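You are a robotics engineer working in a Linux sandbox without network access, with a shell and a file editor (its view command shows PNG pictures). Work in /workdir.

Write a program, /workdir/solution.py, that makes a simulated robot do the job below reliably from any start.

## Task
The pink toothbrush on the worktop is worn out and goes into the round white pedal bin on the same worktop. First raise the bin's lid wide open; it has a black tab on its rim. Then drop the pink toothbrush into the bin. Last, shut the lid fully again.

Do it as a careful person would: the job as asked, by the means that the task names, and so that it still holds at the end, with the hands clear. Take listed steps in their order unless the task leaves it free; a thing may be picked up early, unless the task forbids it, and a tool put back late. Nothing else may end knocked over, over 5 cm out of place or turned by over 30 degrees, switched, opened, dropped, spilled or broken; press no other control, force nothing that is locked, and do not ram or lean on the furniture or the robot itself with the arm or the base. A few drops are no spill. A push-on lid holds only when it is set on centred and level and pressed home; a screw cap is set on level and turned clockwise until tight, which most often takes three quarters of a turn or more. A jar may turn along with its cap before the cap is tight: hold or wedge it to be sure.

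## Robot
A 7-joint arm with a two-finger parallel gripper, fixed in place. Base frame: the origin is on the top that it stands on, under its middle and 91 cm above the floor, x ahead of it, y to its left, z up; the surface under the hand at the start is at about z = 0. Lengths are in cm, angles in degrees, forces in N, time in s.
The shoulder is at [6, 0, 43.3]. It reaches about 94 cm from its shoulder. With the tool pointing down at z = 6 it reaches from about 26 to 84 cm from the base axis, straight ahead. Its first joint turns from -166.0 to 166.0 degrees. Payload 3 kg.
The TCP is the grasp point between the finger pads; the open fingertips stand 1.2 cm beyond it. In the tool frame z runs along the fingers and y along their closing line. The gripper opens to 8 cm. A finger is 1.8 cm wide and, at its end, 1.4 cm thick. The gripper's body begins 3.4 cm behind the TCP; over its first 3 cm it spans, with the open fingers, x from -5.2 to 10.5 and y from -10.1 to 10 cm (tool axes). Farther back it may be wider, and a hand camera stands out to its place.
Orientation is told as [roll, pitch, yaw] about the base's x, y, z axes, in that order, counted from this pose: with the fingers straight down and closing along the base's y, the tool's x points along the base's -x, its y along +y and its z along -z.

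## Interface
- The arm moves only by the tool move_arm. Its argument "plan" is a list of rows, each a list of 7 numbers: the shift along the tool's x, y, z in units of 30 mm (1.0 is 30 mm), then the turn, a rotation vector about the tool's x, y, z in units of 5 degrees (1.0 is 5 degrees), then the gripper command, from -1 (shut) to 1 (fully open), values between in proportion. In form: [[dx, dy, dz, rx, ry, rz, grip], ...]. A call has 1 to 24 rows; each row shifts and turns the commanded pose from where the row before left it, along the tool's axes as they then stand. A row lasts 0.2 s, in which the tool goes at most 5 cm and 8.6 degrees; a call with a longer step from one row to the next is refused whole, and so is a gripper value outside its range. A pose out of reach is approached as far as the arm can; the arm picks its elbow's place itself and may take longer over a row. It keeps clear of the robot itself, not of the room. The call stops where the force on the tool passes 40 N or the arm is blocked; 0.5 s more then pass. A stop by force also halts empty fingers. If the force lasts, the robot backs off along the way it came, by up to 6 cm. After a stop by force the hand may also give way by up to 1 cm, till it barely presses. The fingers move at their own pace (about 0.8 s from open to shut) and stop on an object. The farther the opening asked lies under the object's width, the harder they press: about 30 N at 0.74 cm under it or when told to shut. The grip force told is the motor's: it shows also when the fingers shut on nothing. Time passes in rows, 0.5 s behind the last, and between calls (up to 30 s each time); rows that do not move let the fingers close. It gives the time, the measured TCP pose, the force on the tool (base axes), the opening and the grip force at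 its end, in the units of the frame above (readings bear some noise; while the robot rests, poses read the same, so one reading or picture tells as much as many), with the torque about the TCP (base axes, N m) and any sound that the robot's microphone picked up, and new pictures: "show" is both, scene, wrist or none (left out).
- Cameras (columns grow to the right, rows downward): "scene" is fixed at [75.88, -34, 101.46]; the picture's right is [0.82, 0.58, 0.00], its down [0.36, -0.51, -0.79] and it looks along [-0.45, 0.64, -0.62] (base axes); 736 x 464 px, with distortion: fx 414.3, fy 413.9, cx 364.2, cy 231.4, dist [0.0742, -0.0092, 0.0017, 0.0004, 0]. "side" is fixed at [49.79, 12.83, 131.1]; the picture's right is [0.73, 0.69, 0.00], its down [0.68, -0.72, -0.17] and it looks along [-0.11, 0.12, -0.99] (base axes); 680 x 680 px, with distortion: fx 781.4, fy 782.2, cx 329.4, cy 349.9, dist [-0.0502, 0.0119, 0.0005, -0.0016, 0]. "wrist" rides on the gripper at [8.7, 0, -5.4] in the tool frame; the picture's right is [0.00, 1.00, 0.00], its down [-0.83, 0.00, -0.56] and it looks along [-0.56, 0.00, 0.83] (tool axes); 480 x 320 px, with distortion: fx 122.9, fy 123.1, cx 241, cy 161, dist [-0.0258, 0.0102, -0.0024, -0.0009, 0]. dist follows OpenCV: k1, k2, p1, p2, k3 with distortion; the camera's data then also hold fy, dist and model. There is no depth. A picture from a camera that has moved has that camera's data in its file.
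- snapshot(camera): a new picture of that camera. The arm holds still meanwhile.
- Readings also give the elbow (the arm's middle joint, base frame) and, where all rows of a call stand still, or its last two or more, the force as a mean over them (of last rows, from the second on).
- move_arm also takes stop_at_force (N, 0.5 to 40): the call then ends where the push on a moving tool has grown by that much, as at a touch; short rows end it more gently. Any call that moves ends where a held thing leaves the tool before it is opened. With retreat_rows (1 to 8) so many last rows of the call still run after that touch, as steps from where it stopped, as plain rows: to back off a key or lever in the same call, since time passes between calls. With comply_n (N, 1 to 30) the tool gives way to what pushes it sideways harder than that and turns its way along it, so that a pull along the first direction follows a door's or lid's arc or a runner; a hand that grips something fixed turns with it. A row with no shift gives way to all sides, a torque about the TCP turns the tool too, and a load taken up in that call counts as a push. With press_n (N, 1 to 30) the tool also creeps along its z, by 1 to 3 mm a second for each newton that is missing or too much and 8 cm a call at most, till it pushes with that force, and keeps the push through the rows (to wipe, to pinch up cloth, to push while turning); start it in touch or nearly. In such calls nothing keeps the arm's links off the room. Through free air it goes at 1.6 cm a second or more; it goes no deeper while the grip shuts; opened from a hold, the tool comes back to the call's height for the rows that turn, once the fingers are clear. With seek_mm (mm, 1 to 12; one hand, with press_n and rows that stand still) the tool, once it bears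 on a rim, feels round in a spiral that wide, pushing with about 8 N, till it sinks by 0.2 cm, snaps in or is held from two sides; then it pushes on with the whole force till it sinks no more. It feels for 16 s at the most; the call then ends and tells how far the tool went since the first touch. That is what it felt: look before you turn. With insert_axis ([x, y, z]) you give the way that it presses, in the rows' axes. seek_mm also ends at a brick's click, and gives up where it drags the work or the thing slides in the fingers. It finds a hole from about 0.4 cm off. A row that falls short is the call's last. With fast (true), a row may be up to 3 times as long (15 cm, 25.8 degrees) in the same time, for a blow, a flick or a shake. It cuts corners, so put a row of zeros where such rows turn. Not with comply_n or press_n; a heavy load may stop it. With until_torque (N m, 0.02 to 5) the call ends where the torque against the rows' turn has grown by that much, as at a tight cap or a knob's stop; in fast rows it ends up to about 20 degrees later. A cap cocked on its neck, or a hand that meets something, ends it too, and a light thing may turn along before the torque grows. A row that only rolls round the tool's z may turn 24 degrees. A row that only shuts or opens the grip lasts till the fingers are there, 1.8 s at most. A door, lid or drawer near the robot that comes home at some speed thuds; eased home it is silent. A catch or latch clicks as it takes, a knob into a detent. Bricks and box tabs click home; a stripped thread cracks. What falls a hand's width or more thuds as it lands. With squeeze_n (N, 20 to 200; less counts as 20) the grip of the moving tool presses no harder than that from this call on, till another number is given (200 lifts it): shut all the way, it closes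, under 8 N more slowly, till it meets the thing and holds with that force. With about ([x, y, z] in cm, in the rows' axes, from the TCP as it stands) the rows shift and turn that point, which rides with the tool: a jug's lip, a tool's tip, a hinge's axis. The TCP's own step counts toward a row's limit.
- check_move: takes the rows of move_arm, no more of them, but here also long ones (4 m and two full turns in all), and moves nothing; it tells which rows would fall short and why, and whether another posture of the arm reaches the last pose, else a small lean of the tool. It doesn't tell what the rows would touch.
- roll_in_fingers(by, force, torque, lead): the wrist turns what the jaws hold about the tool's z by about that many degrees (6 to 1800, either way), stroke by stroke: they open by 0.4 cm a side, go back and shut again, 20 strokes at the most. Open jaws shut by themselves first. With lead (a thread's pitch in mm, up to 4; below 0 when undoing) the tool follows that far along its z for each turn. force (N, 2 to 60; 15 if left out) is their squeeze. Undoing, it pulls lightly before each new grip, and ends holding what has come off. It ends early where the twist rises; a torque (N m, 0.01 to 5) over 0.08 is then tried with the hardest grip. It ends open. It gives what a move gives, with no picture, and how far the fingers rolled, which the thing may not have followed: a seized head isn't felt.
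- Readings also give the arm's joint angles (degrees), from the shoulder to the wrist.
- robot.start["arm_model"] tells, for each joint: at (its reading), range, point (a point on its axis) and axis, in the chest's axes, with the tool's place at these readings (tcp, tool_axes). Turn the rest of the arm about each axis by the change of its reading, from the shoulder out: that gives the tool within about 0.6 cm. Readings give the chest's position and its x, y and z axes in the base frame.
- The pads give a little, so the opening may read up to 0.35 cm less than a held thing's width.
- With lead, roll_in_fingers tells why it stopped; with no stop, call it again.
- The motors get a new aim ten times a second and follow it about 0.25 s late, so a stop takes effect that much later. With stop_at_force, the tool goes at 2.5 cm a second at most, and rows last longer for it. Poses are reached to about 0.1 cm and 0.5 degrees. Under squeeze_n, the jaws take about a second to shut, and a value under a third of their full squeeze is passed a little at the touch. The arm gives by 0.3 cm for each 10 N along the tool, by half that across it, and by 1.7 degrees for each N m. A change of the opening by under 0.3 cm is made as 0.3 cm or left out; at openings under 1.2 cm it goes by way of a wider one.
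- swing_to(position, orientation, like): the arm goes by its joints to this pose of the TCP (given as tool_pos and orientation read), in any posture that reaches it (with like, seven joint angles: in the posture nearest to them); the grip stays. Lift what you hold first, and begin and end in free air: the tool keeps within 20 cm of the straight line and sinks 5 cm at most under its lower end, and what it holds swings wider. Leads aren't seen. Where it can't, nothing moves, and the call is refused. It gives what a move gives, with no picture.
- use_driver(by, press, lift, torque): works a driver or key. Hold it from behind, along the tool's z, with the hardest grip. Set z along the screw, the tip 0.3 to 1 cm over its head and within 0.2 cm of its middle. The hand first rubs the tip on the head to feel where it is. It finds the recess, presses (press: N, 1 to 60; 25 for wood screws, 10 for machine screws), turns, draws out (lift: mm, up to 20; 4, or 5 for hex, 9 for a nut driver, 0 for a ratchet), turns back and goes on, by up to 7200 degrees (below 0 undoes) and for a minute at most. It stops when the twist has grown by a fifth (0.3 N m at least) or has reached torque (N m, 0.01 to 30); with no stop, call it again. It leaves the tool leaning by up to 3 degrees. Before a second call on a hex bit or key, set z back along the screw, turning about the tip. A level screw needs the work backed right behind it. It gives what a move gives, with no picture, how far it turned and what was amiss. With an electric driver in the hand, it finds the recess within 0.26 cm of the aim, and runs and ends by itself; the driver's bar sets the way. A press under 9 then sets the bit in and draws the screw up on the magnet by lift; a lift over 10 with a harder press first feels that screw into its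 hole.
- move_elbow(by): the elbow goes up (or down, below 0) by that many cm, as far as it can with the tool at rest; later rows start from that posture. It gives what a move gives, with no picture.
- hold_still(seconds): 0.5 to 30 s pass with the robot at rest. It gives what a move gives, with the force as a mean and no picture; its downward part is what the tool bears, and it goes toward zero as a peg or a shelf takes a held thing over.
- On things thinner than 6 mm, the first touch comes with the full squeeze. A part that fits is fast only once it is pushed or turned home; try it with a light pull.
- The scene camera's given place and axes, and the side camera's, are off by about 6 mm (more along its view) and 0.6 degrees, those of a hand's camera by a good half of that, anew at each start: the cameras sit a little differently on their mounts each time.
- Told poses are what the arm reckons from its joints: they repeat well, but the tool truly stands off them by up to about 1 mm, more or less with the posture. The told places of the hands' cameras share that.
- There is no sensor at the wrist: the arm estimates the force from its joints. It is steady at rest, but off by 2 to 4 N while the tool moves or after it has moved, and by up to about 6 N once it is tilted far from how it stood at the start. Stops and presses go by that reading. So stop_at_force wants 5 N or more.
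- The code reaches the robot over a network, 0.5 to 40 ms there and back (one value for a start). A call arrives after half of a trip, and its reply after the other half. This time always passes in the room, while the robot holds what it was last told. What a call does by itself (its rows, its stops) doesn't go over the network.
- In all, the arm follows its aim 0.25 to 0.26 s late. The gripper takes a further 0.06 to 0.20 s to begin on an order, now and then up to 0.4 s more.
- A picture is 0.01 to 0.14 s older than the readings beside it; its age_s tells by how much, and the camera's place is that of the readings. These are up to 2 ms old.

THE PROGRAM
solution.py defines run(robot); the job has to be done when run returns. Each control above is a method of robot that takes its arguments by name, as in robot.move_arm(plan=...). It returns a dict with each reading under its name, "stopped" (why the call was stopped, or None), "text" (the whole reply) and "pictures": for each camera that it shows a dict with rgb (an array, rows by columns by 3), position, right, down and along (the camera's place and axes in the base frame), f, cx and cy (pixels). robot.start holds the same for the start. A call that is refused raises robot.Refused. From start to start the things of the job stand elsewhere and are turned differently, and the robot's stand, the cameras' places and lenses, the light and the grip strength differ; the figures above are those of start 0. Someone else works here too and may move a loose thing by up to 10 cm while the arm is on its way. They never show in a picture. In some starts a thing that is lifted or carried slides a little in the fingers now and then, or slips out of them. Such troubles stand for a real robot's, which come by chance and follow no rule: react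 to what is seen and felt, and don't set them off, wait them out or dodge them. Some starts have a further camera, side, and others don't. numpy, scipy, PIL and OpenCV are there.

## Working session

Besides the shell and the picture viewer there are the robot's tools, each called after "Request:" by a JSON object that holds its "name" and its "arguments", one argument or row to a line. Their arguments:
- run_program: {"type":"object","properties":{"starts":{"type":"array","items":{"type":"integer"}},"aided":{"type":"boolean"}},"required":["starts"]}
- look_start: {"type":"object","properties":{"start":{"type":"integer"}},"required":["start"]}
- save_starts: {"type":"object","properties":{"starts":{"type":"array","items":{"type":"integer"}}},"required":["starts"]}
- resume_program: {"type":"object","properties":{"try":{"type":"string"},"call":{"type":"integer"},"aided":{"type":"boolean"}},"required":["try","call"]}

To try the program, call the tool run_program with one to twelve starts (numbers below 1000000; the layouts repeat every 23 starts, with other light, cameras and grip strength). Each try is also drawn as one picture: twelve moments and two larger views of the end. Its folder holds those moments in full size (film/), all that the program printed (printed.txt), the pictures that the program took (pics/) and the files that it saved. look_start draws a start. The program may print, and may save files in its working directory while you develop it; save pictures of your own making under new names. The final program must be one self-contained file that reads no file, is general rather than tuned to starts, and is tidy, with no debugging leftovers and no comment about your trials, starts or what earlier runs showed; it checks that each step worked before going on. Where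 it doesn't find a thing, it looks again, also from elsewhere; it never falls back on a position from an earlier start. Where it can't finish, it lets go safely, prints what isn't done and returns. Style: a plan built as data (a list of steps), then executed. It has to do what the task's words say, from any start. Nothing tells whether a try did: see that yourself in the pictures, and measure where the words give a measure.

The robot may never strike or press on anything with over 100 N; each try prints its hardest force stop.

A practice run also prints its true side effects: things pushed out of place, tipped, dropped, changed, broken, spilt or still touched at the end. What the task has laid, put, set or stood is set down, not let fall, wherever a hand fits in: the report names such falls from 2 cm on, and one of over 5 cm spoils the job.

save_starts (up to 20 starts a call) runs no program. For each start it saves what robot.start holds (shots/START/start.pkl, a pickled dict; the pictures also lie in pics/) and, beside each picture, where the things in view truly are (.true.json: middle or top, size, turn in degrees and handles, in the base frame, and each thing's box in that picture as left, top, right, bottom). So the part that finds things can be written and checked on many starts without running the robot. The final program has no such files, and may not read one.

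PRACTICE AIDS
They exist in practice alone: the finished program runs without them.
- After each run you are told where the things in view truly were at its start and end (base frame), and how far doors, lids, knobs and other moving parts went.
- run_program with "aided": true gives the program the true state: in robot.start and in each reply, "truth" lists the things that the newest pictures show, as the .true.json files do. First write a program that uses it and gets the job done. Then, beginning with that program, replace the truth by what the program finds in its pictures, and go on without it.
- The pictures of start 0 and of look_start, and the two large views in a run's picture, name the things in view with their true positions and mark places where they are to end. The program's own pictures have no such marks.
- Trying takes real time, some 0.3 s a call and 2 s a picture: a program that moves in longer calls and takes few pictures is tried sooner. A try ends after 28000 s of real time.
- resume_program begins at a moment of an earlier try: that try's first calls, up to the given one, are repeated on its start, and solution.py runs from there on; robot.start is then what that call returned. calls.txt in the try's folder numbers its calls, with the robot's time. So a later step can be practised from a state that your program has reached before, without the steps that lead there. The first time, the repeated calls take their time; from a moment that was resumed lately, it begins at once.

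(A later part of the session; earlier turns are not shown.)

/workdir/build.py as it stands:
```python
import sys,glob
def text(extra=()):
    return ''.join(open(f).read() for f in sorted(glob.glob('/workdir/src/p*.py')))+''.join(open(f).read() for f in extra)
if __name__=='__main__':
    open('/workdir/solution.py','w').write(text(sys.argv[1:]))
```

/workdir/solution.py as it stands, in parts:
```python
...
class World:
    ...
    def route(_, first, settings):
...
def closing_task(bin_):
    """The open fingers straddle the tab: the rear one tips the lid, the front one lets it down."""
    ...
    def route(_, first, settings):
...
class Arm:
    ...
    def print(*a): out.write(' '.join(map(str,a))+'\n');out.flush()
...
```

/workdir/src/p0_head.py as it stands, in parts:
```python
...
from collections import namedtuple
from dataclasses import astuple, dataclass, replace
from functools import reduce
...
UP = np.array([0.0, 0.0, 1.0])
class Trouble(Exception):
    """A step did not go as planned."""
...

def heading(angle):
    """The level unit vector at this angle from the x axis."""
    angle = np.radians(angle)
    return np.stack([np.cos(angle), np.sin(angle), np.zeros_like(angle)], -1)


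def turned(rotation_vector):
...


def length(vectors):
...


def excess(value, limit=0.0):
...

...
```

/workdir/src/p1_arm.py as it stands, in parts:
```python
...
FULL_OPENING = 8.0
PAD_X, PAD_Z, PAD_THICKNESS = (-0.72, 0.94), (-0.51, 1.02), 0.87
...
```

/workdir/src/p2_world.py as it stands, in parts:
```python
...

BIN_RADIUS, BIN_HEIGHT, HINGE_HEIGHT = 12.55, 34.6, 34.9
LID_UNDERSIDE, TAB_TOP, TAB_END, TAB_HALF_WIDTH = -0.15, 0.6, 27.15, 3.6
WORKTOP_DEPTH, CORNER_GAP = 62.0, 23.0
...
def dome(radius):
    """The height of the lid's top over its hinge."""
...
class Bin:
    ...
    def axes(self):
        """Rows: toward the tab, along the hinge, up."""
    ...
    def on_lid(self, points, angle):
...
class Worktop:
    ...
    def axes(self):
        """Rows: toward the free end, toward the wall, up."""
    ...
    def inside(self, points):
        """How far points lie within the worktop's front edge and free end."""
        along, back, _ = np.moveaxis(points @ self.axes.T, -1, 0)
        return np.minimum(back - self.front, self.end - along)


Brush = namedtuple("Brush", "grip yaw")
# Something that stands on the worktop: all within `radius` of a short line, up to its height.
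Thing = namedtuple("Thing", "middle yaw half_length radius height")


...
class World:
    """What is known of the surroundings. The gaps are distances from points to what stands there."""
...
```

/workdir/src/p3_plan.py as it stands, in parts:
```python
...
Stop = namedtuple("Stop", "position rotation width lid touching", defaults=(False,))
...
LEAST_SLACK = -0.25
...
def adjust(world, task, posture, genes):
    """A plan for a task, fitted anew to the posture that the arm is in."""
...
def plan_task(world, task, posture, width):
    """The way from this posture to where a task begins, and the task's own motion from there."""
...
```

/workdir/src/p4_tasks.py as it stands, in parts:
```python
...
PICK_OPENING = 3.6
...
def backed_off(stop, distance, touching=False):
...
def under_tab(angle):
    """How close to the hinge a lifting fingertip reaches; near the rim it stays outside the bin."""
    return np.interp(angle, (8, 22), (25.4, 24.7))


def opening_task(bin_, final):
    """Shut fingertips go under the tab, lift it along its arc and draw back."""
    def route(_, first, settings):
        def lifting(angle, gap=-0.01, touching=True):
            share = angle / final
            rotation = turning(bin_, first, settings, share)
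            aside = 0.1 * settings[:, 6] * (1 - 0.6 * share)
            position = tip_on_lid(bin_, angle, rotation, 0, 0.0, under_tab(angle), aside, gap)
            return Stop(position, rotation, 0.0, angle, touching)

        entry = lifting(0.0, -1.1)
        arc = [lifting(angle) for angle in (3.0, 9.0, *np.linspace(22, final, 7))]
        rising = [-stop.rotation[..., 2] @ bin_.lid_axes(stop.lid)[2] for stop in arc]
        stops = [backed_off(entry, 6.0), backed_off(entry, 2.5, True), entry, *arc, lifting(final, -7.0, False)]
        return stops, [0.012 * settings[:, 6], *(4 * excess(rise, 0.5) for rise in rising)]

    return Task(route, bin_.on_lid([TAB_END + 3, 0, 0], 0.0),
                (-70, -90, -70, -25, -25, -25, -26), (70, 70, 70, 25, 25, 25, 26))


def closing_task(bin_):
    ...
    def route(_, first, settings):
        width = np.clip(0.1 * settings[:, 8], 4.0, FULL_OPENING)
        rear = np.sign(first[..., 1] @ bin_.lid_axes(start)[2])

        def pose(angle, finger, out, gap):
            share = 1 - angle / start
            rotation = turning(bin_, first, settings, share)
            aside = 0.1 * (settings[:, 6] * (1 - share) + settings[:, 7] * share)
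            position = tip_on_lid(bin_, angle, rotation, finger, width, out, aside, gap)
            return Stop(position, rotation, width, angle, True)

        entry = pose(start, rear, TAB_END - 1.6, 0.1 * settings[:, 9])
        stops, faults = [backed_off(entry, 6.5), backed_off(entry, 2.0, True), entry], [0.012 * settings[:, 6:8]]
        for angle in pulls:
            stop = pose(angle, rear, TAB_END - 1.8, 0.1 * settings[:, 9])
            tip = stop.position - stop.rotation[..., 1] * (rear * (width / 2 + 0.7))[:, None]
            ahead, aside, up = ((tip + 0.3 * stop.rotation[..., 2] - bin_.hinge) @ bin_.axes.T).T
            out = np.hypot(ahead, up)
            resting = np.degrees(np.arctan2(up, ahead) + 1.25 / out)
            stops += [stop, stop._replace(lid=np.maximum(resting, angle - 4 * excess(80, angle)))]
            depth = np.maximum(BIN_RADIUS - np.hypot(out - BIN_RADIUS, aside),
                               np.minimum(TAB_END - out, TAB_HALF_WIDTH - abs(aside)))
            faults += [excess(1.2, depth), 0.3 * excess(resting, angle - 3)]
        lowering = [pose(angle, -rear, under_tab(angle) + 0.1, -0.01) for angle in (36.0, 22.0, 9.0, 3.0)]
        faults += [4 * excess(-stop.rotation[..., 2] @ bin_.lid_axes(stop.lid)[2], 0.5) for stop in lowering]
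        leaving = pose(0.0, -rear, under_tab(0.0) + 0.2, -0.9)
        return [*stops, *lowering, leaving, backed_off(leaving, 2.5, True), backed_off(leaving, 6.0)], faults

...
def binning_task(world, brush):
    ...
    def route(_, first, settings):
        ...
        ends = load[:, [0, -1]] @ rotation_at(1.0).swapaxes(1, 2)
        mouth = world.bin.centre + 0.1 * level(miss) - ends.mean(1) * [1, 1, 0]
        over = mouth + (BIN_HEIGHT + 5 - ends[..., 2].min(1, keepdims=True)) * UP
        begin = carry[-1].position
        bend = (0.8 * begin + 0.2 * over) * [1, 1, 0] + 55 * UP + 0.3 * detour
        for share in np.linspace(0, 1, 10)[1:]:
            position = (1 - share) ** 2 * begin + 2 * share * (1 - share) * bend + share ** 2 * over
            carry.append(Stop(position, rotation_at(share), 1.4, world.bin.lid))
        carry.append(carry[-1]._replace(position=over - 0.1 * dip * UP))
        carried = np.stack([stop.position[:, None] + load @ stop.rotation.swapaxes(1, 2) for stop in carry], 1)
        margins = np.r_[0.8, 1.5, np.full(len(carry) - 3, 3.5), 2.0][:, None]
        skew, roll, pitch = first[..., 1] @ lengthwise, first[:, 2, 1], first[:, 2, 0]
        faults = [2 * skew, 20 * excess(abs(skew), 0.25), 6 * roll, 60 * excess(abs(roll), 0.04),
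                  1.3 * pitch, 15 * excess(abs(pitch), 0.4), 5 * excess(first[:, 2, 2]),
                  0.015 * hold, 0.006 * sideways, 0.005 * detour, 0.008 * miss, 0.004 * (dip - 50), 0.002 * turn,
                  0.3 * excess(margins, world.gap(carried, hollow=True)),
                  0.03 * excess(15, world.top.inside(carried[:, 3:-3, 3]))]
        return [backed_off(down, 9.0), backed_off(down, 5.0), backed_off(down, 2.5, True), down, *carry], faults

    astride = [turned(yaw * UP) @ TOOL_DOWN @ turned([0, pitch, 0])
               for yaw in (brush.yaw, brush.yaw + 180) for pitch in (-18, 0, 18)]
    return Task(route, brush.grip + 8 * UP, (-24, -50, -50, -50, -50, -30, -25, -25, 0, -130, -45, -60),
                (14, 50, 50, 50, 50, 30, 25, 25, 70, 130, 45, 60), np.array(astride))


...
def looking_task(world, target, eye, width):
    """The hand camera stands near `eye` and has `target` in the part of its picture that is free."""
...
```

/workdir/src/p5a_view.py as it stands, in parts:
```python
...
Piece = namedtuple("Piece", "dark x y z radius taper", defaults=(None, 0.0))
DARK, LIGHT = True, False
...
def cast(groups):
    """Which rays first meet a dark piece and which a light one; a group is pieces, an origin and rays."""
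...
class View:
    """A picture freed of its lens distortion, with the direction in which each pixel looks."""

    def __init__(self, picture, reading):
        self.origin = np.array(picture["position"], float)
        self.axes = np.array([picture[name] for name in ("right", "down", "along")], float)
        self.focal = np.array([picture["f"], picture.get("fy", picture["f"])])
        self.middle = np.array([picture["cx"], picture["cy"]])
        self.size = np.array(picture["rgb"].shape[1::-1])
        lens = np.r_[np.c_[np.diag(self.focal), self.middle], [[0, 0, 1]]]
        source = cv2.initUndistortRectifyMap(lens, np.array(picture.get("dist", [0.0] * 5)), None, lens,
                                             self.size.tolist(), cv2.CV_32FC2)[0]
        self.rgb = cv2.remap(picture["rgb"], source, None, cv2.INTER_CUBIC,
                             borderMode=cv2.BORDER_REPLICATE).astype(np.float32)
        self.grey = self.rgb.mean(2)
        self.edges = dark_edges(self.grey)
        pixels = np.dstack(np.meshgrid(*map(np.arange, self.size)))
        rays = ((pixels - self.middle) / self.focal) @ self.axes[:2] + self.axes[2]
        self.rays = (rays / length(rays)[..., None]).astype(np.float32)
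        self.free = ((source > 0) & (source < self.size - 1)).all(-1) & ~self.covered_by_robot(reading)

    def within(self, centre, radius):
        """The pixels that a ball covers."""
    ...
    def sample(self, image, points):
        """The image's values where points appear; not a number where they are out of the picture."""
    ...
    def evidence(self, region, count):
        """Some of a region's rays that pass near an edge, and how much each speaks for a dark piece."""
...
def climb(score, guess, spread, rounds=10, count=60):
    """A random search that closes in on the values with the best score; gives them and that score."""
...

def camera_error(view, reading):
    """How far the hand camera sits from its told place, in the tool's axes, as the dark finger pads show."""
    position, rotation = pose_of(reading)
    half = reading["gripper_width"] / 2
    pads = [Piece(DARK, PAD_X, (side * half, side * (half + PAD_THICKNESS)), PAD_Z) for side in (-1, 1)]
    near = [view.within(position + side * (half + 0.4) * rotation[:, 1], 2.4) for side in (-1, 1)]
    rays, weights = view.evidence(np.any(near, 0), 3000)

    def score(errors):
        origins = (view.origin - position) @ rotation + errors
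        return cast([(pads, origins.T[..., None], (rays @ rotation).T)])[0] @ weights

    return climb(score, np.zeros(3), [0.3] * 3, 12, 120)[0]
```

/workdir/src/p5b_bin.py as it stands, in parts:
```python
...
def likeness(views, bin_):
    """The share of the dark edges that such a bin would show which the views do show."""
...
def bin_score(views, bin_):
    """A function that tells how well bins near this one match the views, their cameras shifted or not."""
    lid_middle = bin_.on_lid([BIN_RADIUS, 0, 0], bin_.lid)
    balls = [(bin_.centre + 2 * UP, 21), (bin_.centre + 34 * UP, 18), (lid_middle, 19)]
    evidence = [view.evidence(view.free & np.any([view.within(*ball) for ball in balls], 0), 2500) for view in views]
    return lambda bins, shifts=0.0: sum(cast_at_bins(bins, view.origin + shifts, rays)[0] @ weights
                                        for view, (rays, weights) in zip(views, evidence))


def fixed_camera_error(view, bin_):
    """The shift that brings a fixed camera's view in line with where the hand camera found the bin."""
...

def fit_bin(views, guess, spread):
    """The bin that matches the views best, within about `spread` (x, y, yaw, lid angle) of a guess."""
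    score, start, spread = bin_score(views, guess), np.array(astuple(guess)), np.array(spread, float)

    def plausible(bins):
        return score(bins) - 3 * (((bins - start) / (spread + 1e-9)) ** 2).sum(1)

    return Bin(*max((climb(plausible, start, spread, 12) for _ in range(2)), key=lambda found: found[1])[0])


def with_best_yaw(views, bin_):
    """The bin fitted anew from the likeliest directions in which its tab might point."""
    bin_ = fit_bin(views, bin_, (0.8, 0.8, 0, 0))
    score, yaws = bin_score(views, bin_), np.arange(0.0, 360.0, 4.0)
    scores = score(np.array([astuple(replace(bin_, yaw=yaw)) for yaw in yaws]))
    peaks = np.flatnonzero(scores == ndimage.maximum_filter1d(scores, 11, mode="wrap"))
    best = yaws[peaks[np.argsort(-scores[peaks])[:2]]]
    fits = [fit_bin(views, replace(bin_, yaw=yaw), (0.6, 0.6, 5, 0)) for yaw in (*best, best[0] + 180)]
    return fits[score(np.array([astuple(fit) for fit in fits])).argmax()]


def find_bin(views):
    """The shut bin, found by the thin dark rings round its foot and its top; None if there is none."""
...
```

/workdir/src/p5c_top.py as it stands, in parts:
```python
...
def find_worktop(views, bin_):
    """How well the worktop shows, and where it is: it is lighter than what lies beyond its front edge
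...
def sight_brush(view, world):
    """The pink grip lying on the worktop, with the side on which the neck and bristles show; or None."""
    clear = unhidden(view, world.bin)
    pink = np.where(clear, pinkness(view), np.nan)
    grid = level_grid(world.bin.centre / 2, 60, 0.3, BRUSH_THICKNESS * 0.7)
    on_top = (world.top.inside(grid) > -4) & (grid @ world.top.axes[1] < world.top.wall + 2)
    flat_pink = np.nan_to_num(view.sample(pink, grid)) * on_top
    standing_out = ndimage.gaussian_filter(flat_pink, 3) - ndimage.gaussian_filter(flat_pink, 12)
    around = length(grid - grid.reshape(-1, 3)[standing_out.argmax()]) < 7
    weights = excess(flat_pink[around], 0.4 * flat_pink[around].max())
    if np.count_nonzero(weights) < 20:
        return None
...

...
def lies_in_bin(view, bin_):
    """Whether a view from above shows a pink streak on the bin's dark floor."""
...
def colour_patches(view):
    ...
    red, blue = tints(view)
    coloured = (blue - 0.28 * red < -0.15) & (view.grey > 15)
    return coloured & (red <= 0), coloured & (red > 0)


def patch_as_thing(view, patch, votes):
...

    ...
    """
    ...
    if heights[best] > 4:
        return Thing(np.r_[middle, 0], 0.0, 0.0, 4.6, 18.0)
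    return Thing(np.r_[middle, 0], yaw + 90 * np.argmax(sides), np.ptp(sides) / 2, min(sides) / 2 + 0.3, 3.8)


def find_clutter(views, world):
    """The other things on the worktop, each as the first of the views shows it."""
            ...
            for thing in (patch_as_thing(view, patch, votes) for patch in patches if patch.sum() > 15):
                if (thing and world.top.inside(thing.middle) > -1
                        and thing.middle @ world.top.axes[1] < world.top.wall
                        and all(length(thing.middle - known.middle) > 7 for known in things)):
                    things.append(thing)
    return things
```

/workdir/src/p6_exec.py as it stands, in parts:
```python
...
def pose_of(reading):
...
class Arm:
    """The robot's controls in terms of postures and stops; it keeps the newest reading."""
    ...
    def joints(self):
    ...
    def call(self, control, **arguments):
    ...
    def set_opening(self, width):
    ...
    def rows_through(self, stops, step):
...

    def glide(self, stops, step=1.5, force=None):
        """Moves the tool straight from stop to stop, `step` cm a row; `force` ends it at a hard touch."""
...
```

View /tmp/a.png

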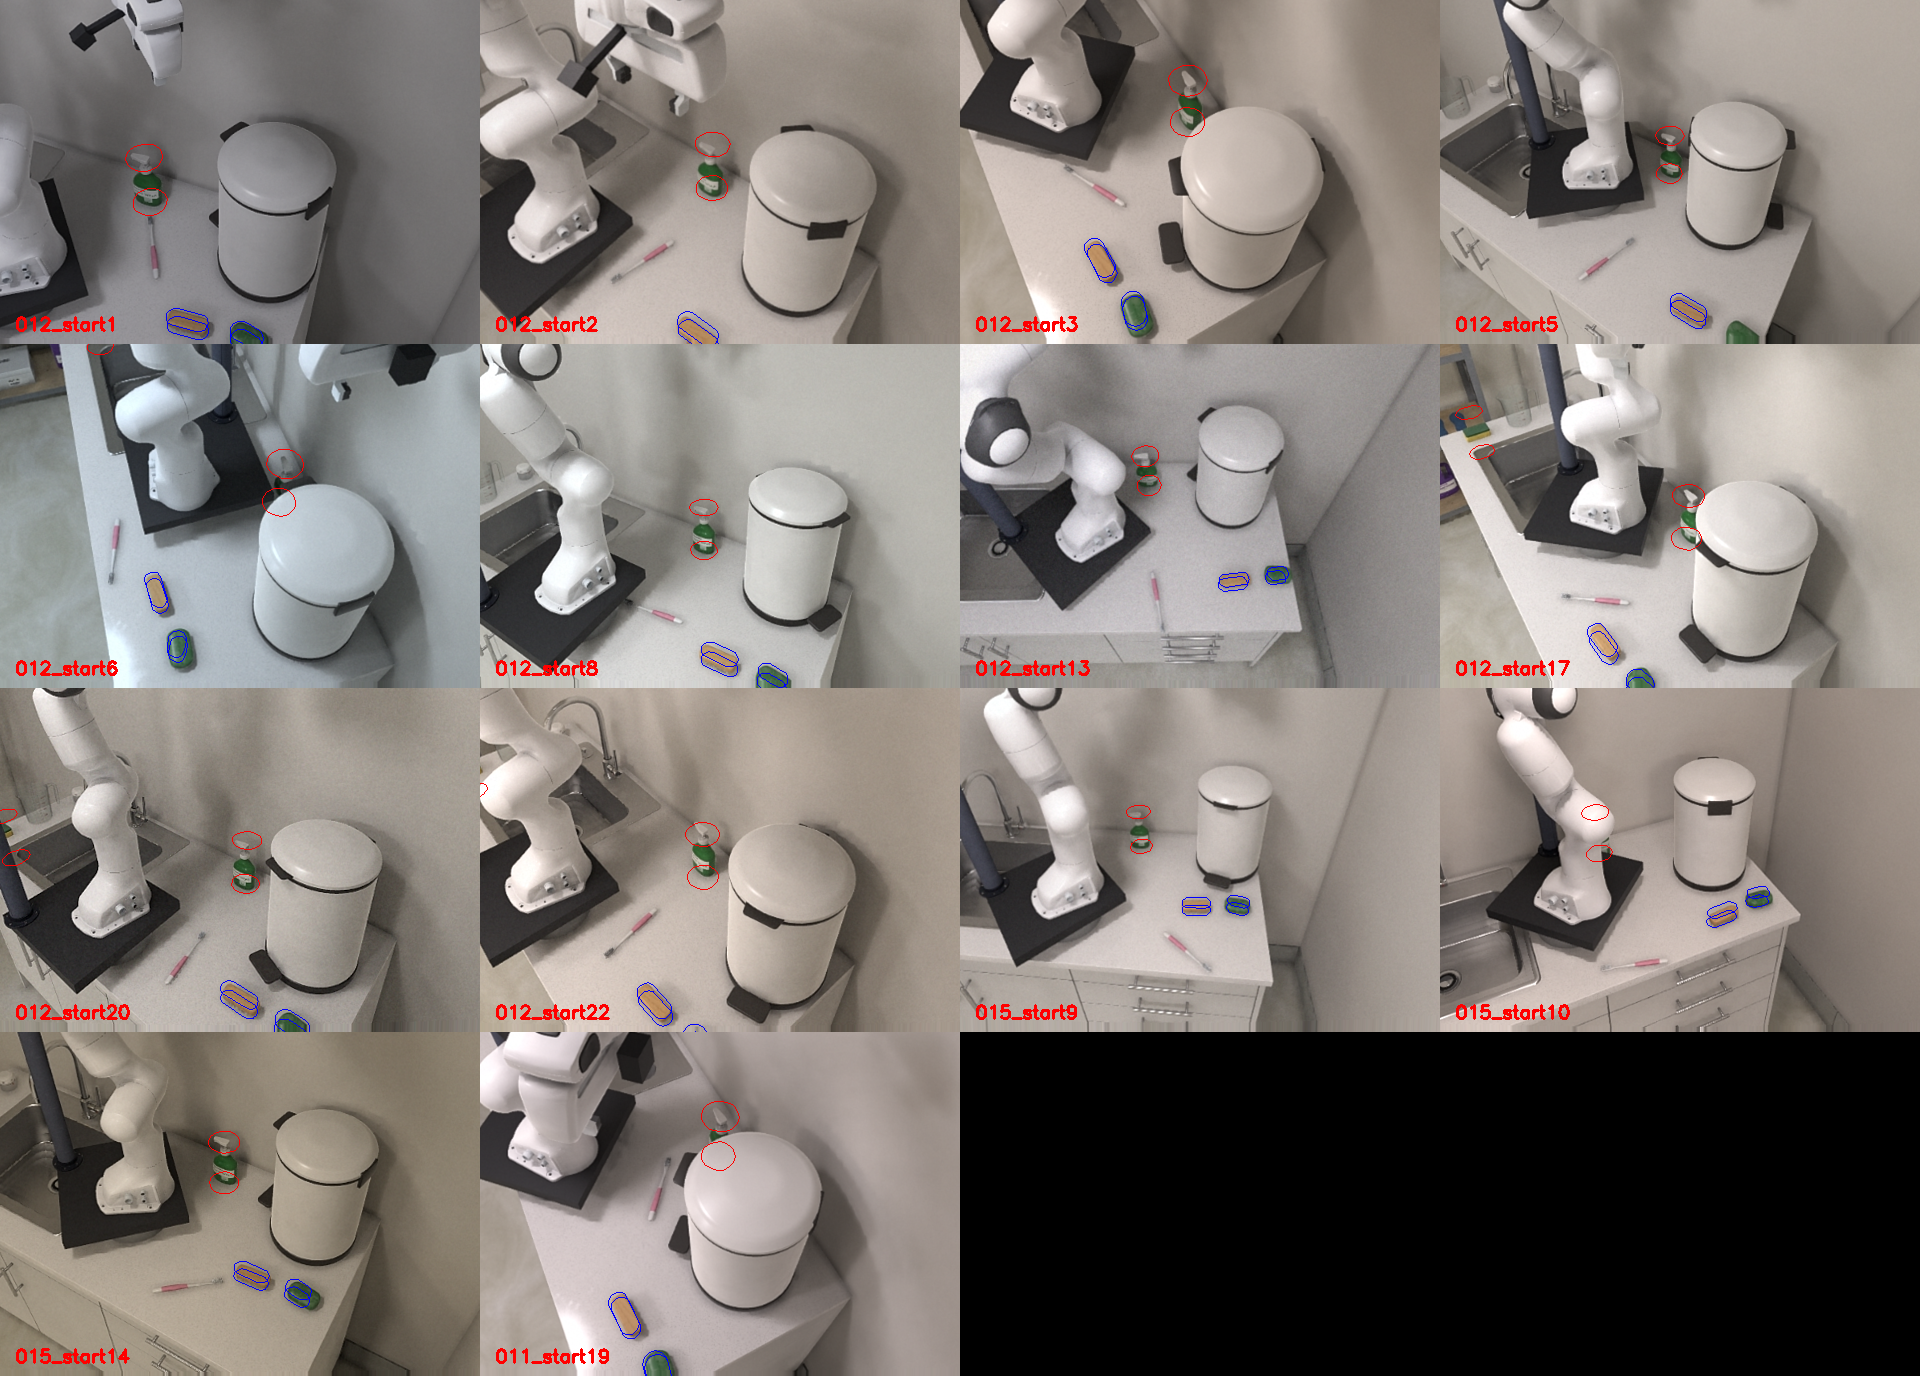

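```bash
cd /workdir; python - <<'E'
def sub(p,*pairs):
    p='/workdir/src/'+p;s=open(p).read()
    for a,b in pairs:
        assert a in s,(p,a);s=s.replace(a,b)
    open(p,'w').write(s)
sub('p5c_top.py',('''    coloured = (blue - 0.28 * red < -0.15) & (view.grey > 15)
    return coloured & (red <= 0), coloured & (red > 0)
''','''    return (red < -0.13) & (blue < -0.09), (red > 0.06) & (blue < -0.15)
'''),('4.6, 18.0','4.6, 19.0'),
('''                if (thing and world.top.inside(thing.middle) > -1
                        and thing.middle @ world.top.axes[1] < world.top.wall
                        and all(length(thing.middle - known.middle) > 7 for known in things)):
''','''                if (thing and world.top.holds(thing.middle)
                        and all(length(thing.middle - known.middle) > 7 for known in things)):
'''),
('''    on_top = (world.top.inside(grid) > -4) & (grid @ world.top.axes[1] < world.top.wall + 2)
    flat_pink = np.nan_to_num(view.sample(pink, grid)) * on_top
''','''    flat_pink = np.nan_to_num(view.sample(pink, grid)) * world.top.holds(grid)
'''))
sub('p2_world.py',('''        return np.minimum(back - self.front, self.end - along)
''','''        return np.minimum(back - self.front, self.end - along)

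    def holds(self, points):
        """Whether points lie over the part of the worktop that is on this side of the sink."""
        along, back, _ = np.moveaxis(points @ self.axes.T, -1, 0)
        return (self.inside(points) > -4) & (back < self.wall + 1) & (along > -20)
'''),('-0.15, 0.6, 27.15, 3.6','-0.15, 0.6, 26.9, 3.6'))
sub('p4_tasks.py',('(25.4, 24.7)','(25.3, 24.7)'),('TAB_END - 1.6,','TAB_END - 1.45,'),('TAB_END - 1.8,','TAB_END - 1.6,'),('excess(1.2, depth)','excess(1.1, depth)'),
('''            share = angle / final
''','''            share = (angle - bin_.lid) / (final - bin_.lid)
'''),('''        entry = lifting(0.0, -1.1)
        arc = [lifting(angle) for angle in (3.0, 9.0, *np.linspace(22, final, 7))]
''','''        entry = lifting(bin_.lid, -1.1)
        arc = [lifting(bin_.lid + share * (final - bin_.lid)) for share in (0.033, 0.1, *np.linspace(0.25, 1, 7))]
'''),('bin_.on_lid([TAB_END + 3, 0, 0], 0.0)','bin_.on_lid([TAB_END + 3, 0, 0], bin_.lid)'),
('(-24, -50, -50, -50, -50, -30, -25','(-26, -50, -50, -50, -50, -30, -25'),('(14, 50, 50, 50, 50, 30, 25','(11, 50, 50, 50, 50, 30, 25'),
('position=over - 0.1 * dip * UP))','position=over - 0.1 * dip * UP, width=PICK_OPENING))'),
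('''def opening_task(bin_, final):
    """Shut fingertips go under the tab, lift it along its arc and draw back."""
''','''def widest_opening(world):
    """The lid's widest angle; where the wall is in its way, the bin may be nudged a little for it."""
    radii = np.linspace(0, BIN_RADIUS, 6)[:, None, None]
    outline = radii * heading(np.arange(0.0, 360.0, 10.0)) + dome(radii) * UP + [BIN_RADIUS, 0, 0]
    for angle in np.arange(91.0, 82.0, -1.0):
        nudge = (world.bin.on_lid(outline, angle) @ world.top.axes[1]).max() - world.top.wall
        if nudge < np.interp(angle, (84, 87, 88), (4.0, 3.5, 1.0)):
            break
    return angle


def opening_task(bin_, final):
    """Shut fingertips go under the tab, lift it along its arc and draw back."""
'''))
sub('p5a_view.py',('''    def __init__(self, picture, reading):
        self.origin = np.array(picture["position"], float)
''','''    def __init__(self, picture, reading, shift=0.0):
        self.origin = np.array(picture["position"], float) + shift
'''))
p='/workdir/src/p5a_view.py';s=open(p).read();a=s.index('def camera_error')
s=s[:a]+'''def hand_camera_error(readings):
    """How far the hand camera sits from its told place, in the tool's axes, as the dark finger pads show."""
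    shots = []
    for reading in readings:
        view, (position, rotation) = View(reading["pictures"]["wrist"], reading), pose_of(reading)
        half = reading["gripper_width"] / 2
        pads = [Piece(DARK, PAD_X, (side * half, side * (half + PAD_THICKNESS)), PAD_Z) for side in (-1, 1)]
        near = [view.within(position + side * (half + 0.4) * rotation[:, 1], 2.4) for side in (-1, 1)]
        rays, weights = view.evidence(np.any(near, 0), 3000)
        shots.append((pads, (view.origin - position) @ rotation, rays @ rotation, weights))

    def score(errors):
        return sum(cast([(pads, (origin + errors).T[..., None], rays.T)])[0] @ weights
                   for pads, origin, rays, weights in shots) - 30 * (errors ** 2).sum(1)

    return climb(score, np.zeros(3), [0.3] * 3, 12, 150)[0]
'''
open(p,'w').write(s)
p='/workdir/src/p6_exec.py';s=open(p).read();a=s.index('    def glide')
s=s[:a]+'''    def glide(self, stops, step=1.5, **guards):
        """Moves the tool straight from stop to stop, `step` cm a row."""
        rows = self.rows_through(stops, step)
        for first in range(0, len(rows), 24):
            self.call("move_arm", plan=rows[first:first + 24], **guards)
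        if length(pose_of(self.reading)[0] - stops[-1].position) > 1.0:
            raise Trouble("the hand fell short of its aim")

    def travel(self, way):
        """Follows a planned way through free air; tells whether the arm kept to the planned postures."""
        for first in range(0, len(way.stops), 4):
            self.glide(way.stops[first:first + 4], 3.5)
            if abs(self.joints - way.joints[first:first + 4][-1]).max() > 15:
                return False
        return True

    @contextmanager
    def way_out(self, stops):
        """In case of trouble among these stops, takes the hand back through them to the first."""
        try:
            yield
        except Trouble:
            nearest = np.argmin([length(stop.position - pose_of(self.reading)[0]) for stop in stops])
            with suppress(Trouble):
                self.glide(stops[:max(nearest, 1)][::-1], 1.0)
            raise
'''
open(p,'w').write(s)
sub('p0_head.py',('from dataclasses','from contextlib import contextmanager, suppress\nfrom dataclasses'))
E
cat >> dev.py <<'E'
def camera_error(v,s): return hand_camera_error([s])
E
cat > src/p7_job.py <<'E'


# ---------------------------------------------------------------- the job

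# Places to look from and to look at: along the worktop from the bin, back from its front edge, and up.
VIEWPOINTS = (((-16, 18, 62), (-12, 25, 0)), ((-20, -2, 45), (-28, 25, 0)),
              ((-22, 40, 62), (-20, 45, 0)), ((8, 12, 62), (0, 30, 0)))
WIDE_OPEN, FULLY_SHUT = 80.0, 1.5
HELD_WIDTHS = (1.1, 1.7)


def alike(brush, other, distance, angle):
    """Whether two toothbrushes lie in much the same place, whichever way their heads point."""
    return (length(brush.grip - other.grip) < distance
            and abs(heading(brush.yaw) @ heading(other.yaw)) > np.cos(np.radians(angle)))


class Job:
    """The robot, and what it has learnt of its surroundings so far."""

    def __init__(self, robot):
        self.robot, self.arm = robot, Arm(robot)
        self.fixed_cameras = [name for name in robot.start["pictures"] if name != "wrist"]
        self.camera_errors = dict.fromkeys(robot.start["pictures"], np.zeros(3))
        self.survey_readings = [robot.start]
        self.world = None
        self.bin_views = []
        self.sightings = []

    def view_of(self, reading, camera):
        error = self.camera_errors[camera]
        return View(reading["pictures"][camera], reading, pose_of(reading)[1] @ error if camera == "wrist" else error)

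    def snapshot(self, camera):
        return {**self.arm.reading, **self.robot.snapshot(camera=camera)}

    def look(self, camera="wrist"):
        return self.view_of(self.snapshot(camera), camera)

    def go_to(self, task):
        """Brings the hand to where a task begins; gives the task's motion from there."""
        for _ in range(4):
            way, motion = plan_task(self.world, task, self.arm.joints, self.arm.width)
            if self.arm.travel(way):
                return motion
        raise Trouble("the arm does not take the planned postures")

    def refitted(self, task, motion):
        motion = adjust(self.world, task, self.arm.joints, motion.genes)
        if motion.slack < LEAST_SLACK - 0.1:
            raise Trouble("the planned motion no longer fits")
        return motion

    def go_to_look(self, eye, target):
        self.go_to(looking_task(self.world, target, eye, self.arm.width))

    def go_to_viewpoint(self, number):
        top = self.world.top
        zero = [self.world.bin.centre @ top.axes[0], top.front, 0]
        self.go_to_look(*np.add(zero, VIEWPOINTS[number % len(VIEWPOINTS)]) @ top.axes)

    def track_bin(self):
        """Takes a hand picture and fits the bin to it, with the earlier ones as long as it has not moved."""
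        view, known = self.look(), self.world.bin
        if self.bin_views:
            views = self.bin_views[-2:] + [view]
            bin_ = fit_bin(views, known, (0.7, 0.7, 3, 2 if known.lid else 0))
            if likeness([view], bin_) > 0.45:
                self.bin_views, self.world.bin = views, bin_
                return view
        views = [view] + [self.look(camera) for camera in self.fixed_cameras]
        bin_ = moved_bin(views, known)
        if bin_ is None:
            raise Trouble("the bin is not to be seen")
        self.bin_views, self.world.bin = [view], bin_
        return view

    def spot_brush(self, camera="wrist"):
        """Looks for the toothbrush; earlier sightings are kept as long as it lies where it lay."""
        sighting = sight_brush(self.look(camera), self.world)
        if sighting:
            self.sightings = [old for old in self.sightings if alike(old.brush, sighting.brush, 2.5, 15)] + [sighting]
        return sighting

    def known_brush(self):
        """The toothbrush where it was last seen, and how sure all sightings make the side of its head."""
        brush = self.sightings[-1].brush
        head = sum(seen.head * min(seen.distance / 25, 1) ** 2 * heading(seen.brush.yaw) @ heading(brush.yaw)
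                   for seen in self.sightings)
        return brush._replace(yaw=brush.yaw if head >= 0 else brush.yaw + 180), abs(head)


def first_look(job, attempt):
    """Finds the bin and the worktop roughly, before the arm goes anywhere."""
    if attempt:
        position, rotation = pose_of(job.arm.reading)
        job.arm.glide([Stop(position, rotation @ turned([0, 0, (60, -120, -60)[attempt - 1]]), FULL_OPENING, 0)], 3)
        job.survey_readings.append(job.snapshot("wrist"))
    job.camera_errors["wrist"] = hand_camera_error(job.survey_readings)
    views = [job.view_of(reading, camera) for reading in job.survey_readings for camera in reading["pictures"]]
    bin_ = find_bin(views)
    if bin_ is None:
        raise Trouble("the bin is not to be seen")
    clearness, top = find_worktop(views, bin_)
    if clearness < 20:
        raise Trouble("the worktop's edges are not to be seen")
    job.world = World(replace(top, front=top.front - 3), bin_)


def survey(job, attempt):
    """Measures the bin, the worktop and the things on it from above."""
    job.go_to_viewpoint(attempt)
    job.survey_readings.append(job.snapshot("wrist"))
    job.camera_errors["wrist"] = hand_camera_error(job.survey_readings)
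    hand_views = [job.view_of(reading, "wrist") for reading in job.survey_readings]
    bin_ = find_bin(hand_views)
    if bin_ is None:
        raise Trouble("the bin is not to be seen")
    for camera in job.fixed_cameras:
        job.camera_errors[camera] = fixed_camera_error(View(job.robot.start["pictures"][camera], job.robot.start), bin_)
    views = hand_views[::-1] + [job.view_of(job.robot.start, camera) for camera in job.fixed_cameras]
    bin_ = fit_bin(hand_views, with_best_yaw(views, bin_), (0.5, 0.5, 2, 0))
    clearness, top = find_worktop(views, bin_)
    if clearness < 45 or likeness(hand_views, bin_) < 0.5:
        raise Trouble("the bin and the worktop do not show clearly")
    job.world, job.bin_views = World(top, bin_), hand_views
    job.world.clutter = find_clutter(views, job.world)
    job.sightings = list(filter(None, [sight_brush(views[0], job.world)]))


def raise_lid(job, attempt):
    arm, final = job.arm, widest_opening(job.world)
    if attempt:
        job.go_to_viewpoint(attempt - 1)
        job.track_bin()
    if job.world.bin.lid < WIDE_OPEN:
        arm.set_opening(0)
        motion = job.go_to(opening_task(job.world.bin, final))
        job.track_bin()
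        stops = job.refitted(opening_task(job.world.bin, final), motion).stops
        job.bin_views = []
        with arm.way_out(stops[:-1]):
            arm.glide(stops[:4], 1.0, stop_at_force=15)
            arm.glide(stops[4:-2], 1.5)
            arm.glide(stops[-2:-1], 0.6, stop_at_force=20)
        job.world.bin = replace(job.world.bin, lid=final - 1)
        arm.glide(stops[-1:])
        job.track_bin()
    if job.world.bin.lid < WIDE_OPEN:
        raise Trouble("the lid did not stay wide open")


def find_toothbrush(job):
    """The toothbrush on the worktop, sought from ever other places till its head is plain; or None."""
    seen = False
    for number in range(-1, len(VIEWPOINTS)):
        with suppress(NoRoom):
            if number >= 0:
                job.go_to_viewpoint(number)
            seen = any([job.spot_brush(camera) for camera in (*job.fixed_cameras, "wrist")])
            if seen and job.known_brush()[1] < 0.06:
                grip = job.known_brush()[0].grip
                job.go_to_look(grip + 32 * UP + 6 * grip / length(grip), grip)
                job.spot_brush()
        if seen:
            return job.known_brush()[0]
    return None


def closed_in_on(job, make_task, brush, standoffs):
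    """Comes down over the toothbrush, looking at it again at each stand-off; gives the stops to go on with."""
    motion = job.go_to(make_task(job.world, brush))
    with job.arm.way_out(motion.stops[:standoffs[-1] + 1]):
        for standoff in standoffs:
            job.arm.glide([motion.stops[standoff]])
            if not job.spot_brush():
                raise Trouble("the toothbrush is gone from its place")
            before, brush = brush, job.known_brush()[0]
            if not alike(before, brush, 2.5, 12) or heading(before.yaw) @ heading(brush.yaw) < 0:
                raise Trouble("the toothbrush lies otherwise than it did")
            motion = job.refitted(make_task(job.world, brush), motion)
    return motion.stops


def draw_out(job, brush):
    """Slides the toothbrush out of a place that is too tight for the open fingers."""
    arm = job.arm
    arm.set_opening(0)
    stops = closed_in_on(job, dragging_task, brush, (0,))
    job.sightings = []
    try:
        arm.glide(stops[1:3], 1.0, stop_at_force=12)
        arm.glide(stops[3:4], 0.15, press_n=7)
        arm.glide(stops[4:7], 0.6, press_n=7)
    finally:
        position, rotation = pose_of(arm.reading)
        arm.glide([backed_off(stops[0]._replace(position=position, rotation=rotation), 8.0)])


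def take_to_bin(job, brush):
    arm = job.arm
    arm.set_opening(PICK_OPENING)
    stops = closed_in_on(job, binning_task, brush, (0, 2))
    with arm.way_out(stops[:4]):
        arm.glide(stops[2:4], 0.7, stop_at_force=12)
        arm.set_opening(0)
        if not HELD_WIDTHS[0] < arm.width < HELD_WIDTHS[1]:
            arm.set_opening(PICK_OPENING)
            raise Trouble("the fingers did not get the toothbrush by its grip")
    job.sightings = []
    with arm.way_out(stops[3:-1], only_if_holding=True):
        arm.glide(stops[4:7], 1.2)
        arm.glide(stops[7:-1], 1.7)
    arm.glide(stops[-1:], 1.0)
    arm.set_opening(PICK_OPENING)
    job.robot.hold_still(seconds=1.0)
    arm.glide(stops[-2:-1], 2.0)
E
```

```text
(no output)
```

```bash
cd /workdir; python - <<'E'
def sub(p,*pairs):
    p='/workdir/src/'+p;s=open(p).read()
    for a,b in pairs:
        assert a in s,(p,a);s=s.replace(a,b)
    open(p,'w').write(s)
p='/workdir/src/p7_job.py';s=open(p).read();a=s.index('    with arm.way_out(stops[3:-1], only_if')
s=s[:a]+'''    try:
        arm.glide(stops[4:7], 1.2)
        arm.glide(stops[7:-1], 1.7)
        planned = job.world.bin
        job.track_bin()
        if length(job.world.bin.centre - planned.centre) > 2 or job.world.bin.lid < WIDE_OPEN - 5:
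            raise Trouble("the bin no longer stands open where it stood")
        arm.glide(stops[-1:], 1.0)
    except Trouble:
        if arm.width > HELD_WIDTHS[0] / 3:
            arm.back_through(stops[3:])
            arm.set_opening(PICK_OPENING)
        arm.call("hold_still", seconds=1.5)
        if pose_of(arm.reading)[0][2] < stops[0].position[2]:
            arm.back_through(stops[:4])
        raise
    arm.set_opening(PICK_OPENING)
    job.dropped_in = True
    arm.call("hold_still", seconds=1.0)
    arm.glide(stops[-2:-1], 2.0)


def seen_in_bin(job):
    bin_ = job.world.bin
    job.go_to_look(bin_.centre + 60 * UP + 4 * bin_.axes[0], bin_.centre + 25 * UP)
    return lies_in_bin(job.track_bin(), job.world.bin)


def bin_toothbrush(job, attempt):
    if attempt:
        job.track_bin()
    brush = find_toothbrush(job)
    if brush is None:
        if job.dropped_in or seen_in_bin(job):
            return
        raise Hopeless("the toothbrush is neither on the worktop nor in the bin")
    job.dropped_in = False
    if job.world.bin.lid < WIDE_OPEN - 5:
        raise_lid(job, 0)
    try:
        take_to_bin(job, brush)
    except NoRoom:
        draw_out(job, brush)
        raise
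    if not seen_in_bin(job):
        raise Trouble("the toothbrush is not to be seen in the bin")


def shut_lid(job, attempt):
    arm = job.arm
    if attempt:
        job.go_to_viewpoint(attempt - 1)
        job.track_bin()
    if job.world.bin.lid > 40:
        motion = job.go_to(closing_task(job.world.bin))
        job.track_bin()
        stops = job.refitted(closing_task(job.world.bin), motion).stops
        arm.set_opening(stops[0].width)
        job.bin_views = []
        with arm.way_out(stops[:-3]):
            arm.glide(stops[:3], 1.0, stop_at_force=15)
            arm.glide(stops[3:9], 1.2)
            arm.glide(stops[9:12], 1.5)
        job.world.bin = replace(job.world.bin, lid=0.0)
        with suppress(Trouble):
            arm.glide(stops[12:13], 0.5, stop_at_force=15)
            arm.glide(stops[13:14], 0.2, stop_at_force=15)
        arm.glide(stops[14:])
        job.track_bin()
    if job.world.bin.lid > FULLY_SHUT:
        raise Trouble("the lid is not fully shut")


def stand_clear(job, attempt):
    job.go_to_viewpoint(attempt)


# Each step acts, checks its own outcome and raises Trouble if that is not as it should be.
Step = namedtuple("Step", "name action attempts")
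PLAN = [
    Step("find the bin and the worktop", first_look, 4),
    Step("survey the worktop", survey, 4),
    Step("raise the lid wide open", raise_lid, 5),
    Step("drop the toothbrush into the bin", bin_toothbrush, 14),
    Step("shut the lid", shut_lid, 5),
    Step("take the hand clear", stand_clear, 3),
]


def carry_out(job, step):
    for attempt in range(step.attempts):
        try:
            step.action(job, attempt)
            return True
        except Trouble as trouble:
            print(f"{step.name}: {trouble}")
            if isinstance(trouble, Hopeless):
                break
    return False


def run(robot):
    job = Job(robot)
    for number, step in enumerate(PLAN):
        if not carry_out(job, step):
            with suppress(Trouble):
                job.arm.set_opening(max(job.arm.width, PICK_OPENING))
                if job.world:
                    stand_clear(job, 0)
            print("Not done:", "; ".join(left.name for left in PLAN[number:]))
            return
    print("Done: the toothbrush is in the bin and the lid is shut.")
'''
open(p,'w').write(s)
sub('p7_job.py',('''        self.sightings = []

    def view_of''','''        self.sightings = []
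        self.dropped_in = False

    def view_of'''),('FULLY_SHUT = 80.0, 1.5','FULLY_SHUT = 80.0, 2.0'))
sub('p0_head.py',('''

def heading''','''

class Hopeless(Trouble):
    """Trying again would not help."""


def heading'''))
sub('p6_exec.py',('''    @contextmanager
''','''    def back_through(self, stops):
        """Takes the hand from wherever it is among these stops back through them to the first."""
        nearest = np.argmin([length(stop.position - pose_of(self.reading)[0]) for stop in stops])
        self.glide(stops[:max(nearest, 1)][::-1], 1.0)

    @contextmanager
'''),('''        """In case of trouble among these stops, takes the hand back through them to the first."""
''','''        """Backs the hand out through these stops in case of trouble."""
'''),('''            nearest = np.argmin([length(stop.position - pose_of(self.reading)[0]) for stop in stops])
            with suppress(Trouble):
                self.glide(stops[:max(nearest, 1)][::-1], 1.0)
''','''            self.back_through(stops)
'''))
sub('p5b_bin.py',('''    lid_middle = bin_.on_lid([BIN_RADIUS, 0, 0], bin_.lid)
    balls = [(bin_.centre + 2 * UP, 21), (bin_.centre + 34 * UP, 18), (lid_middle, 19)]
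''','''    balls = [(bin_.centre + 2 * UP, 22), (bin_.centre + 34 * UP, 20)]
    balls += [(bin_.on_lid([TAB_END, 0, 0], angle), 12) for angle in (30, 60, 88)]
'''),('''def fit_bin(views, guess, spread):''','''def fit_bin(views, guess, spread, count=60):'''),
('''    return Bin(*max((climb(plausible, start, spread, 12) for _ in range(2)), key=lambda found: found[1])[0])
''','''    x, y, yaw, lid = max((climb(plausible, start, spread, 12, count) for _ in range(2)), key=lambda found: found[1])[0]
    return Bin(x, y, yaw, float(np.clip(lid, 0, LID_RANGE)))


def best_match(views, bins):
    return bins[bin_score(views, bins[0])(np.array([astuple(bin_) for bin_ in bins])).argmax()]
'''),('''    score, yaws = bin_score(views, bin_), np.arange(0.0, 360.0, 4.0)
    scores = score(np''','''    yaws = np.arange(0.0, 360.0, 4.0)
    scores = bin_score(views, bin_)(np'''),('''    fits = [fit_bin(views, replace(bin_, yaw=yaw), (0.6, 0.6, 5, 0)) for yaw in (*best, best[0] + 180)]
    return fits[score(np.array([astuple(fit) for fit in fits])).argmax()]
''','''    return best_match(views, [fit_bin(views, replace(bin_, yaw=yaw), (0.6, 0.6, 5, 0)) for yaw in (*best, best[0] + 180)])
'''))
open('/workdir/src/p5b_bin.py','a').write('''

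def moved_bin(views, known):
    """The bin after it or its lid may have moved, sought ever farther afield; None if it is not found."""
    for spread in ((2, 2, 4, 3), (7, 7, 20, 3)):
        bin_ = best_match(views, [fit_bin(views, replace(known, lid=lid), spread, 120) for lid in {known.lid, 0, 88}])
        scan = [replace(bin_, lid=lid) for lid in np.arange(0.0, LID_RANGE)]
        bin_ = fit_bin(views, best_match(views, scan), (0.5, 0.5, 2, 1.5))
        if likeness(views, bin_) > 0.45:
            return bin_
    return find_bin(views)
''')
sub('p2_world.py',('BIN_RADIUS, BIN_HEIGHT, HINGE_HEIGHT = 12.55, 34.6, 34.9','BIN_RADIUS, BIN_HEIGHT, HINGE_HEIGHT, LID_RANGE = 12.55, 34.7, 34.9, 94.0'))
E
cat > dbg.py <<'E'


import pickle,time,builtins,traceback
_run=run
def run(robot):
    out=open('out.txt','w');T0=time.time();G=globals()
    def log(*a): out.write('%4.0f '%(time.time()-T0)+' '.join(map(str,a))+'\n');out.flush()
    G['print']=lambda *a:(log('PRINT',*a),builtins.print(*a))
    np.set_printoptions(precision=1,suppress=True,linewidth=200)
    SHOTS=[];J=[]
    def wrap(owner,name,after):
        f=G[name] if owner is None else getattr(owner,name)
        def g(*a,**k):
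            t=time.time()
            try: r=f(*a,**k)
            except Trouble as e:
                if name in('plan_task','call'): log(name,'RAISED',e,'%.0fs'%(time.time()-t))
                raise
            after(r,*a,**k);return r
        G.__setitem__(name,g) if owner is None else setattr(owner,name,g)
    fb=lambda b:'None' if b is None else '(%.1f %.1f %.1f %.1f)'%astuple(b)
    wrap(Job,'__init__',lambda r,j,*a:J.append(j))
    def snap(r,j,cam):
        SHOTS.append(dict(cam=cam,reading=r,error=j.camera_errors[cam],world=j.world and (astuple(j.world.top),astuple(j.world.bin),[tuple(c) for c in j.world.clutter])))
    wrap(Job,'snapshot',snap)
    wrap(None,'plan_task',lambda r,w,task,*a:log('plan',task.route.__qualname__.split('_task')[0],'way %.2f slack %.2f cost %.2f'%(r[0].slack,r[1].slack,r[1].cost),r[1].joints[0].round(),r[1].genes[7:].round()))
    wrap(Job,'refitted',lambda r,*a:log('  refit slack %.2f cost %.2f'%(r.slack,r.cost)))
    wrap(Arm,'travel',lambda r,arm,way:r or log('  TRAVEL OFF'))
    wrap(Job,'track_bin',lambda r,j:log('track',len(SHOTS)-1,fb(j.world.bin),'like %.2f'%likeness([r],j.world.bin),len(j.bin_views)))
    wrap(None,'find_bin',lambda r,v:log('find_bin',fb(r)))
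    wrap(None,'find_worktop',lambda r,*a:log('top %.0f'%r[0],np.array(astuple(r[1]))))
    wrap(None,'find_clutter',lambda r,*a:log('clutter',[np.r_[c.middle[:2],c.height].round().tolist() for c in r],J[0].camera_errors))
    wrap(None,'sight_brush',lambda r,*a:log('  sight',len(SHOTS)-1,r and (r.brush.grip[:2],'%.0f pink %.2f head %.3f d %.0f'%(r.brush.yaw%360,*r[1:]))))
    wrap(None,'lies_in_bin',lambda r,*a:log('inbin',r))
    wrap(None,'widest_opening',lambda r,*a:log('final',r))
    def called(_,arm,c,**k):
        r=arm.reading;h=[x for x in r['text'].split('\n') if 'heard' in x]
        if h or length(np.array(r['contact_force']))>9 or (len(k.get('plan',[]))==1 and not any(k['plan'][0][:6])): log('     ',h,r['contact_force'],'w',r['gripper_width'],r['tool_pos'],'t',r['clock'])
    wrap(Arm,'call',called)
    try: _run(robot)
    except Exception: log(traceback.format_exc());raise
    finally:
        log('clock',J[0].arm.reading['clock']);pickle.dump(SHOTS,open('shots.pkl','wb'))
E
python build.py dbg.py; python -c "import solution"; wc -l solution.py
```

```text
1457 solution.py
```

Request:
{"name": "run_program", "arguments": {
  "starts": [100,101,102]
}}

```text
start 100: the program ran to its end; ended at 168 s after 95 calls; force stops 0; side effects: none; picture: runs/016_start100/film.png
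truly, at the start (base frame, cm): pedal bin lid middle [36.8, -47.7, 36.3], turned to -0.0 degrees (shut 0.0, open 94.0); toothbrush middle [10.3, -18.4, 0.8], turned 98.0 degrees; pedal bin middle [36.8, -47.6, 17.3], turned -25.0 degrees
truly, at the end (base frame, cm): pedal bin lid middle [34.5, -47.1, 36.3], turned to -0.0 degrees (shut 0.0, open 94.0); pedal bin middle [34.6, -47.0, 17.3], turned -20.0 degrees
truly, parts that move: pedal bin lid turns from 0 (shut) to 94 (open) degrees: -0 at the start, -0 to 85.1 on the way, -0 at the end; pedal turns from 0 (shut) to 6 (open) degrees: -0 at the start, -0 to -0 on the way, -0 at the end; soap dispenser pump slides from 0 (shut) to 13 (open) mm: -0 at the start, -0 to -0 on the way, -0 at the end; second sink unit drawer slides from 0 (shut) to 475 (open) mm: 0 at the start, 0 to 0 on the way, 0 at the end
Done: the toothbrush is in the bin and the lid is shut.

start 101: the program ran to its end; ended at 159 s after 91 calls; force stops 0; side effects: none; picture: runs/016_start101/film.png
truly, at the start (base frame, cm): pedal bin lid middle [58.5, -16.7, 36.3], turned to -0.0 degrees (shut 0.0, open 94.0); toothbrush middle [20.9, -35.7, 0.8], turned -82.0 degrees; pedal bin middle [58.6, -16.6, 17.3], turned -61.0 degrees
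truly, at the end (base frame, cm): pedal bin lid middle [58.1, -18.6, 36.3], turned to -0.0 degrees (shut 0.0, open 94.0); pedal bin middle [58.2, -18.5, 17.3], turned -55.0 degrees
truly, parts that move: pedal bin lid turns from 0 (shut) to 94 (open) degrees: -0 at the start, -0 to 89.5 on the way, -0 at the end; pedal turns from 0 (shut) to 6 (open) degrees: -0 at the start, -0 to -0 on the way, -0 at the end; soap dispenser pump slides from 0 (shut) to 13 (open) mm: -0 at the start, -0 to -0 on the way, -0 at the end; top sink unit drawer slides from 0 (shut) to 475 (open) mm: 0 at the start, 0 to 0 on the way, 0 at the end; second sink unit drawer slides from 0 (shut) to 475 (open) mm: 0 at the start, 0 to 0 on the way, 0 at the end
Done: the toothbrush is in the bin and the lid is shut.

start 102: the program ran to its end; ended at 774 s after 401 calls; force stops 0; side effects: bin was pushed out of place; picture: runs/016_start102/film.png
truly, at the start (base frame, cm): pedal bin lid middle [32.3, 37.9, 36.3], turned to -0.0 degrees (shut 0.0, open 94.0); toothbrush middle [24.6, -8.6, 0.8], turned -151.0 degrees; pedal bin middle [32.3, 37.8, 17.3], turned -156.0 degrees
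truly, at the end (base frame, cm): pedal bin lid middle [41.7, 40.9, 36.3], turned to -0.0 degrees (shut 0.0, open 94.0); pedal bin middle [41.8, 40.8, 17.3], turned -141.0 degrees
truly, parts that move: pedal bin lid turns from 0 (shut) to 94 (open) degrees: -0 at the start, -0 to 90.3 on the way, -0 at the end; pedal turns from 0 (shut) to 6 (open) degrees: -0 at the start, -0 to -0 on the way, -0 at the end; top sink unit drawer slides from 0 (shut) to 475 (open) mm: 0 at the start, 0 to 0 on the way, 0 at the end; second sink unit drawer slides from 0 (shut) to 475 (open) mm: 0 at the start, 0 to 0 on the way, 0 at the end; soap dispenser pump slides from 0 (shut) to 13 (open) mm: -0 at the start, -0 to -0 on the way, -0 at the end
find the bin and the worktop: the bin is not to be seen
drop the toothbrush into the bin: the bin no longer stands open where it stood
drop the toothbrush into the bin: the bin no longer stands open where it stood
drop the toothbrush into the bin: a move was stopped (stopped in row 8: the held thing left the tool; the commanded pose is now the measured one)
drop the toothbrush into the bin: the bin no longer stands open where it stood
drop the toothbrush into the bin: the bin no longer stands open where it stood
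Done: the toothbrush is in the bin and the lid is shut.
```

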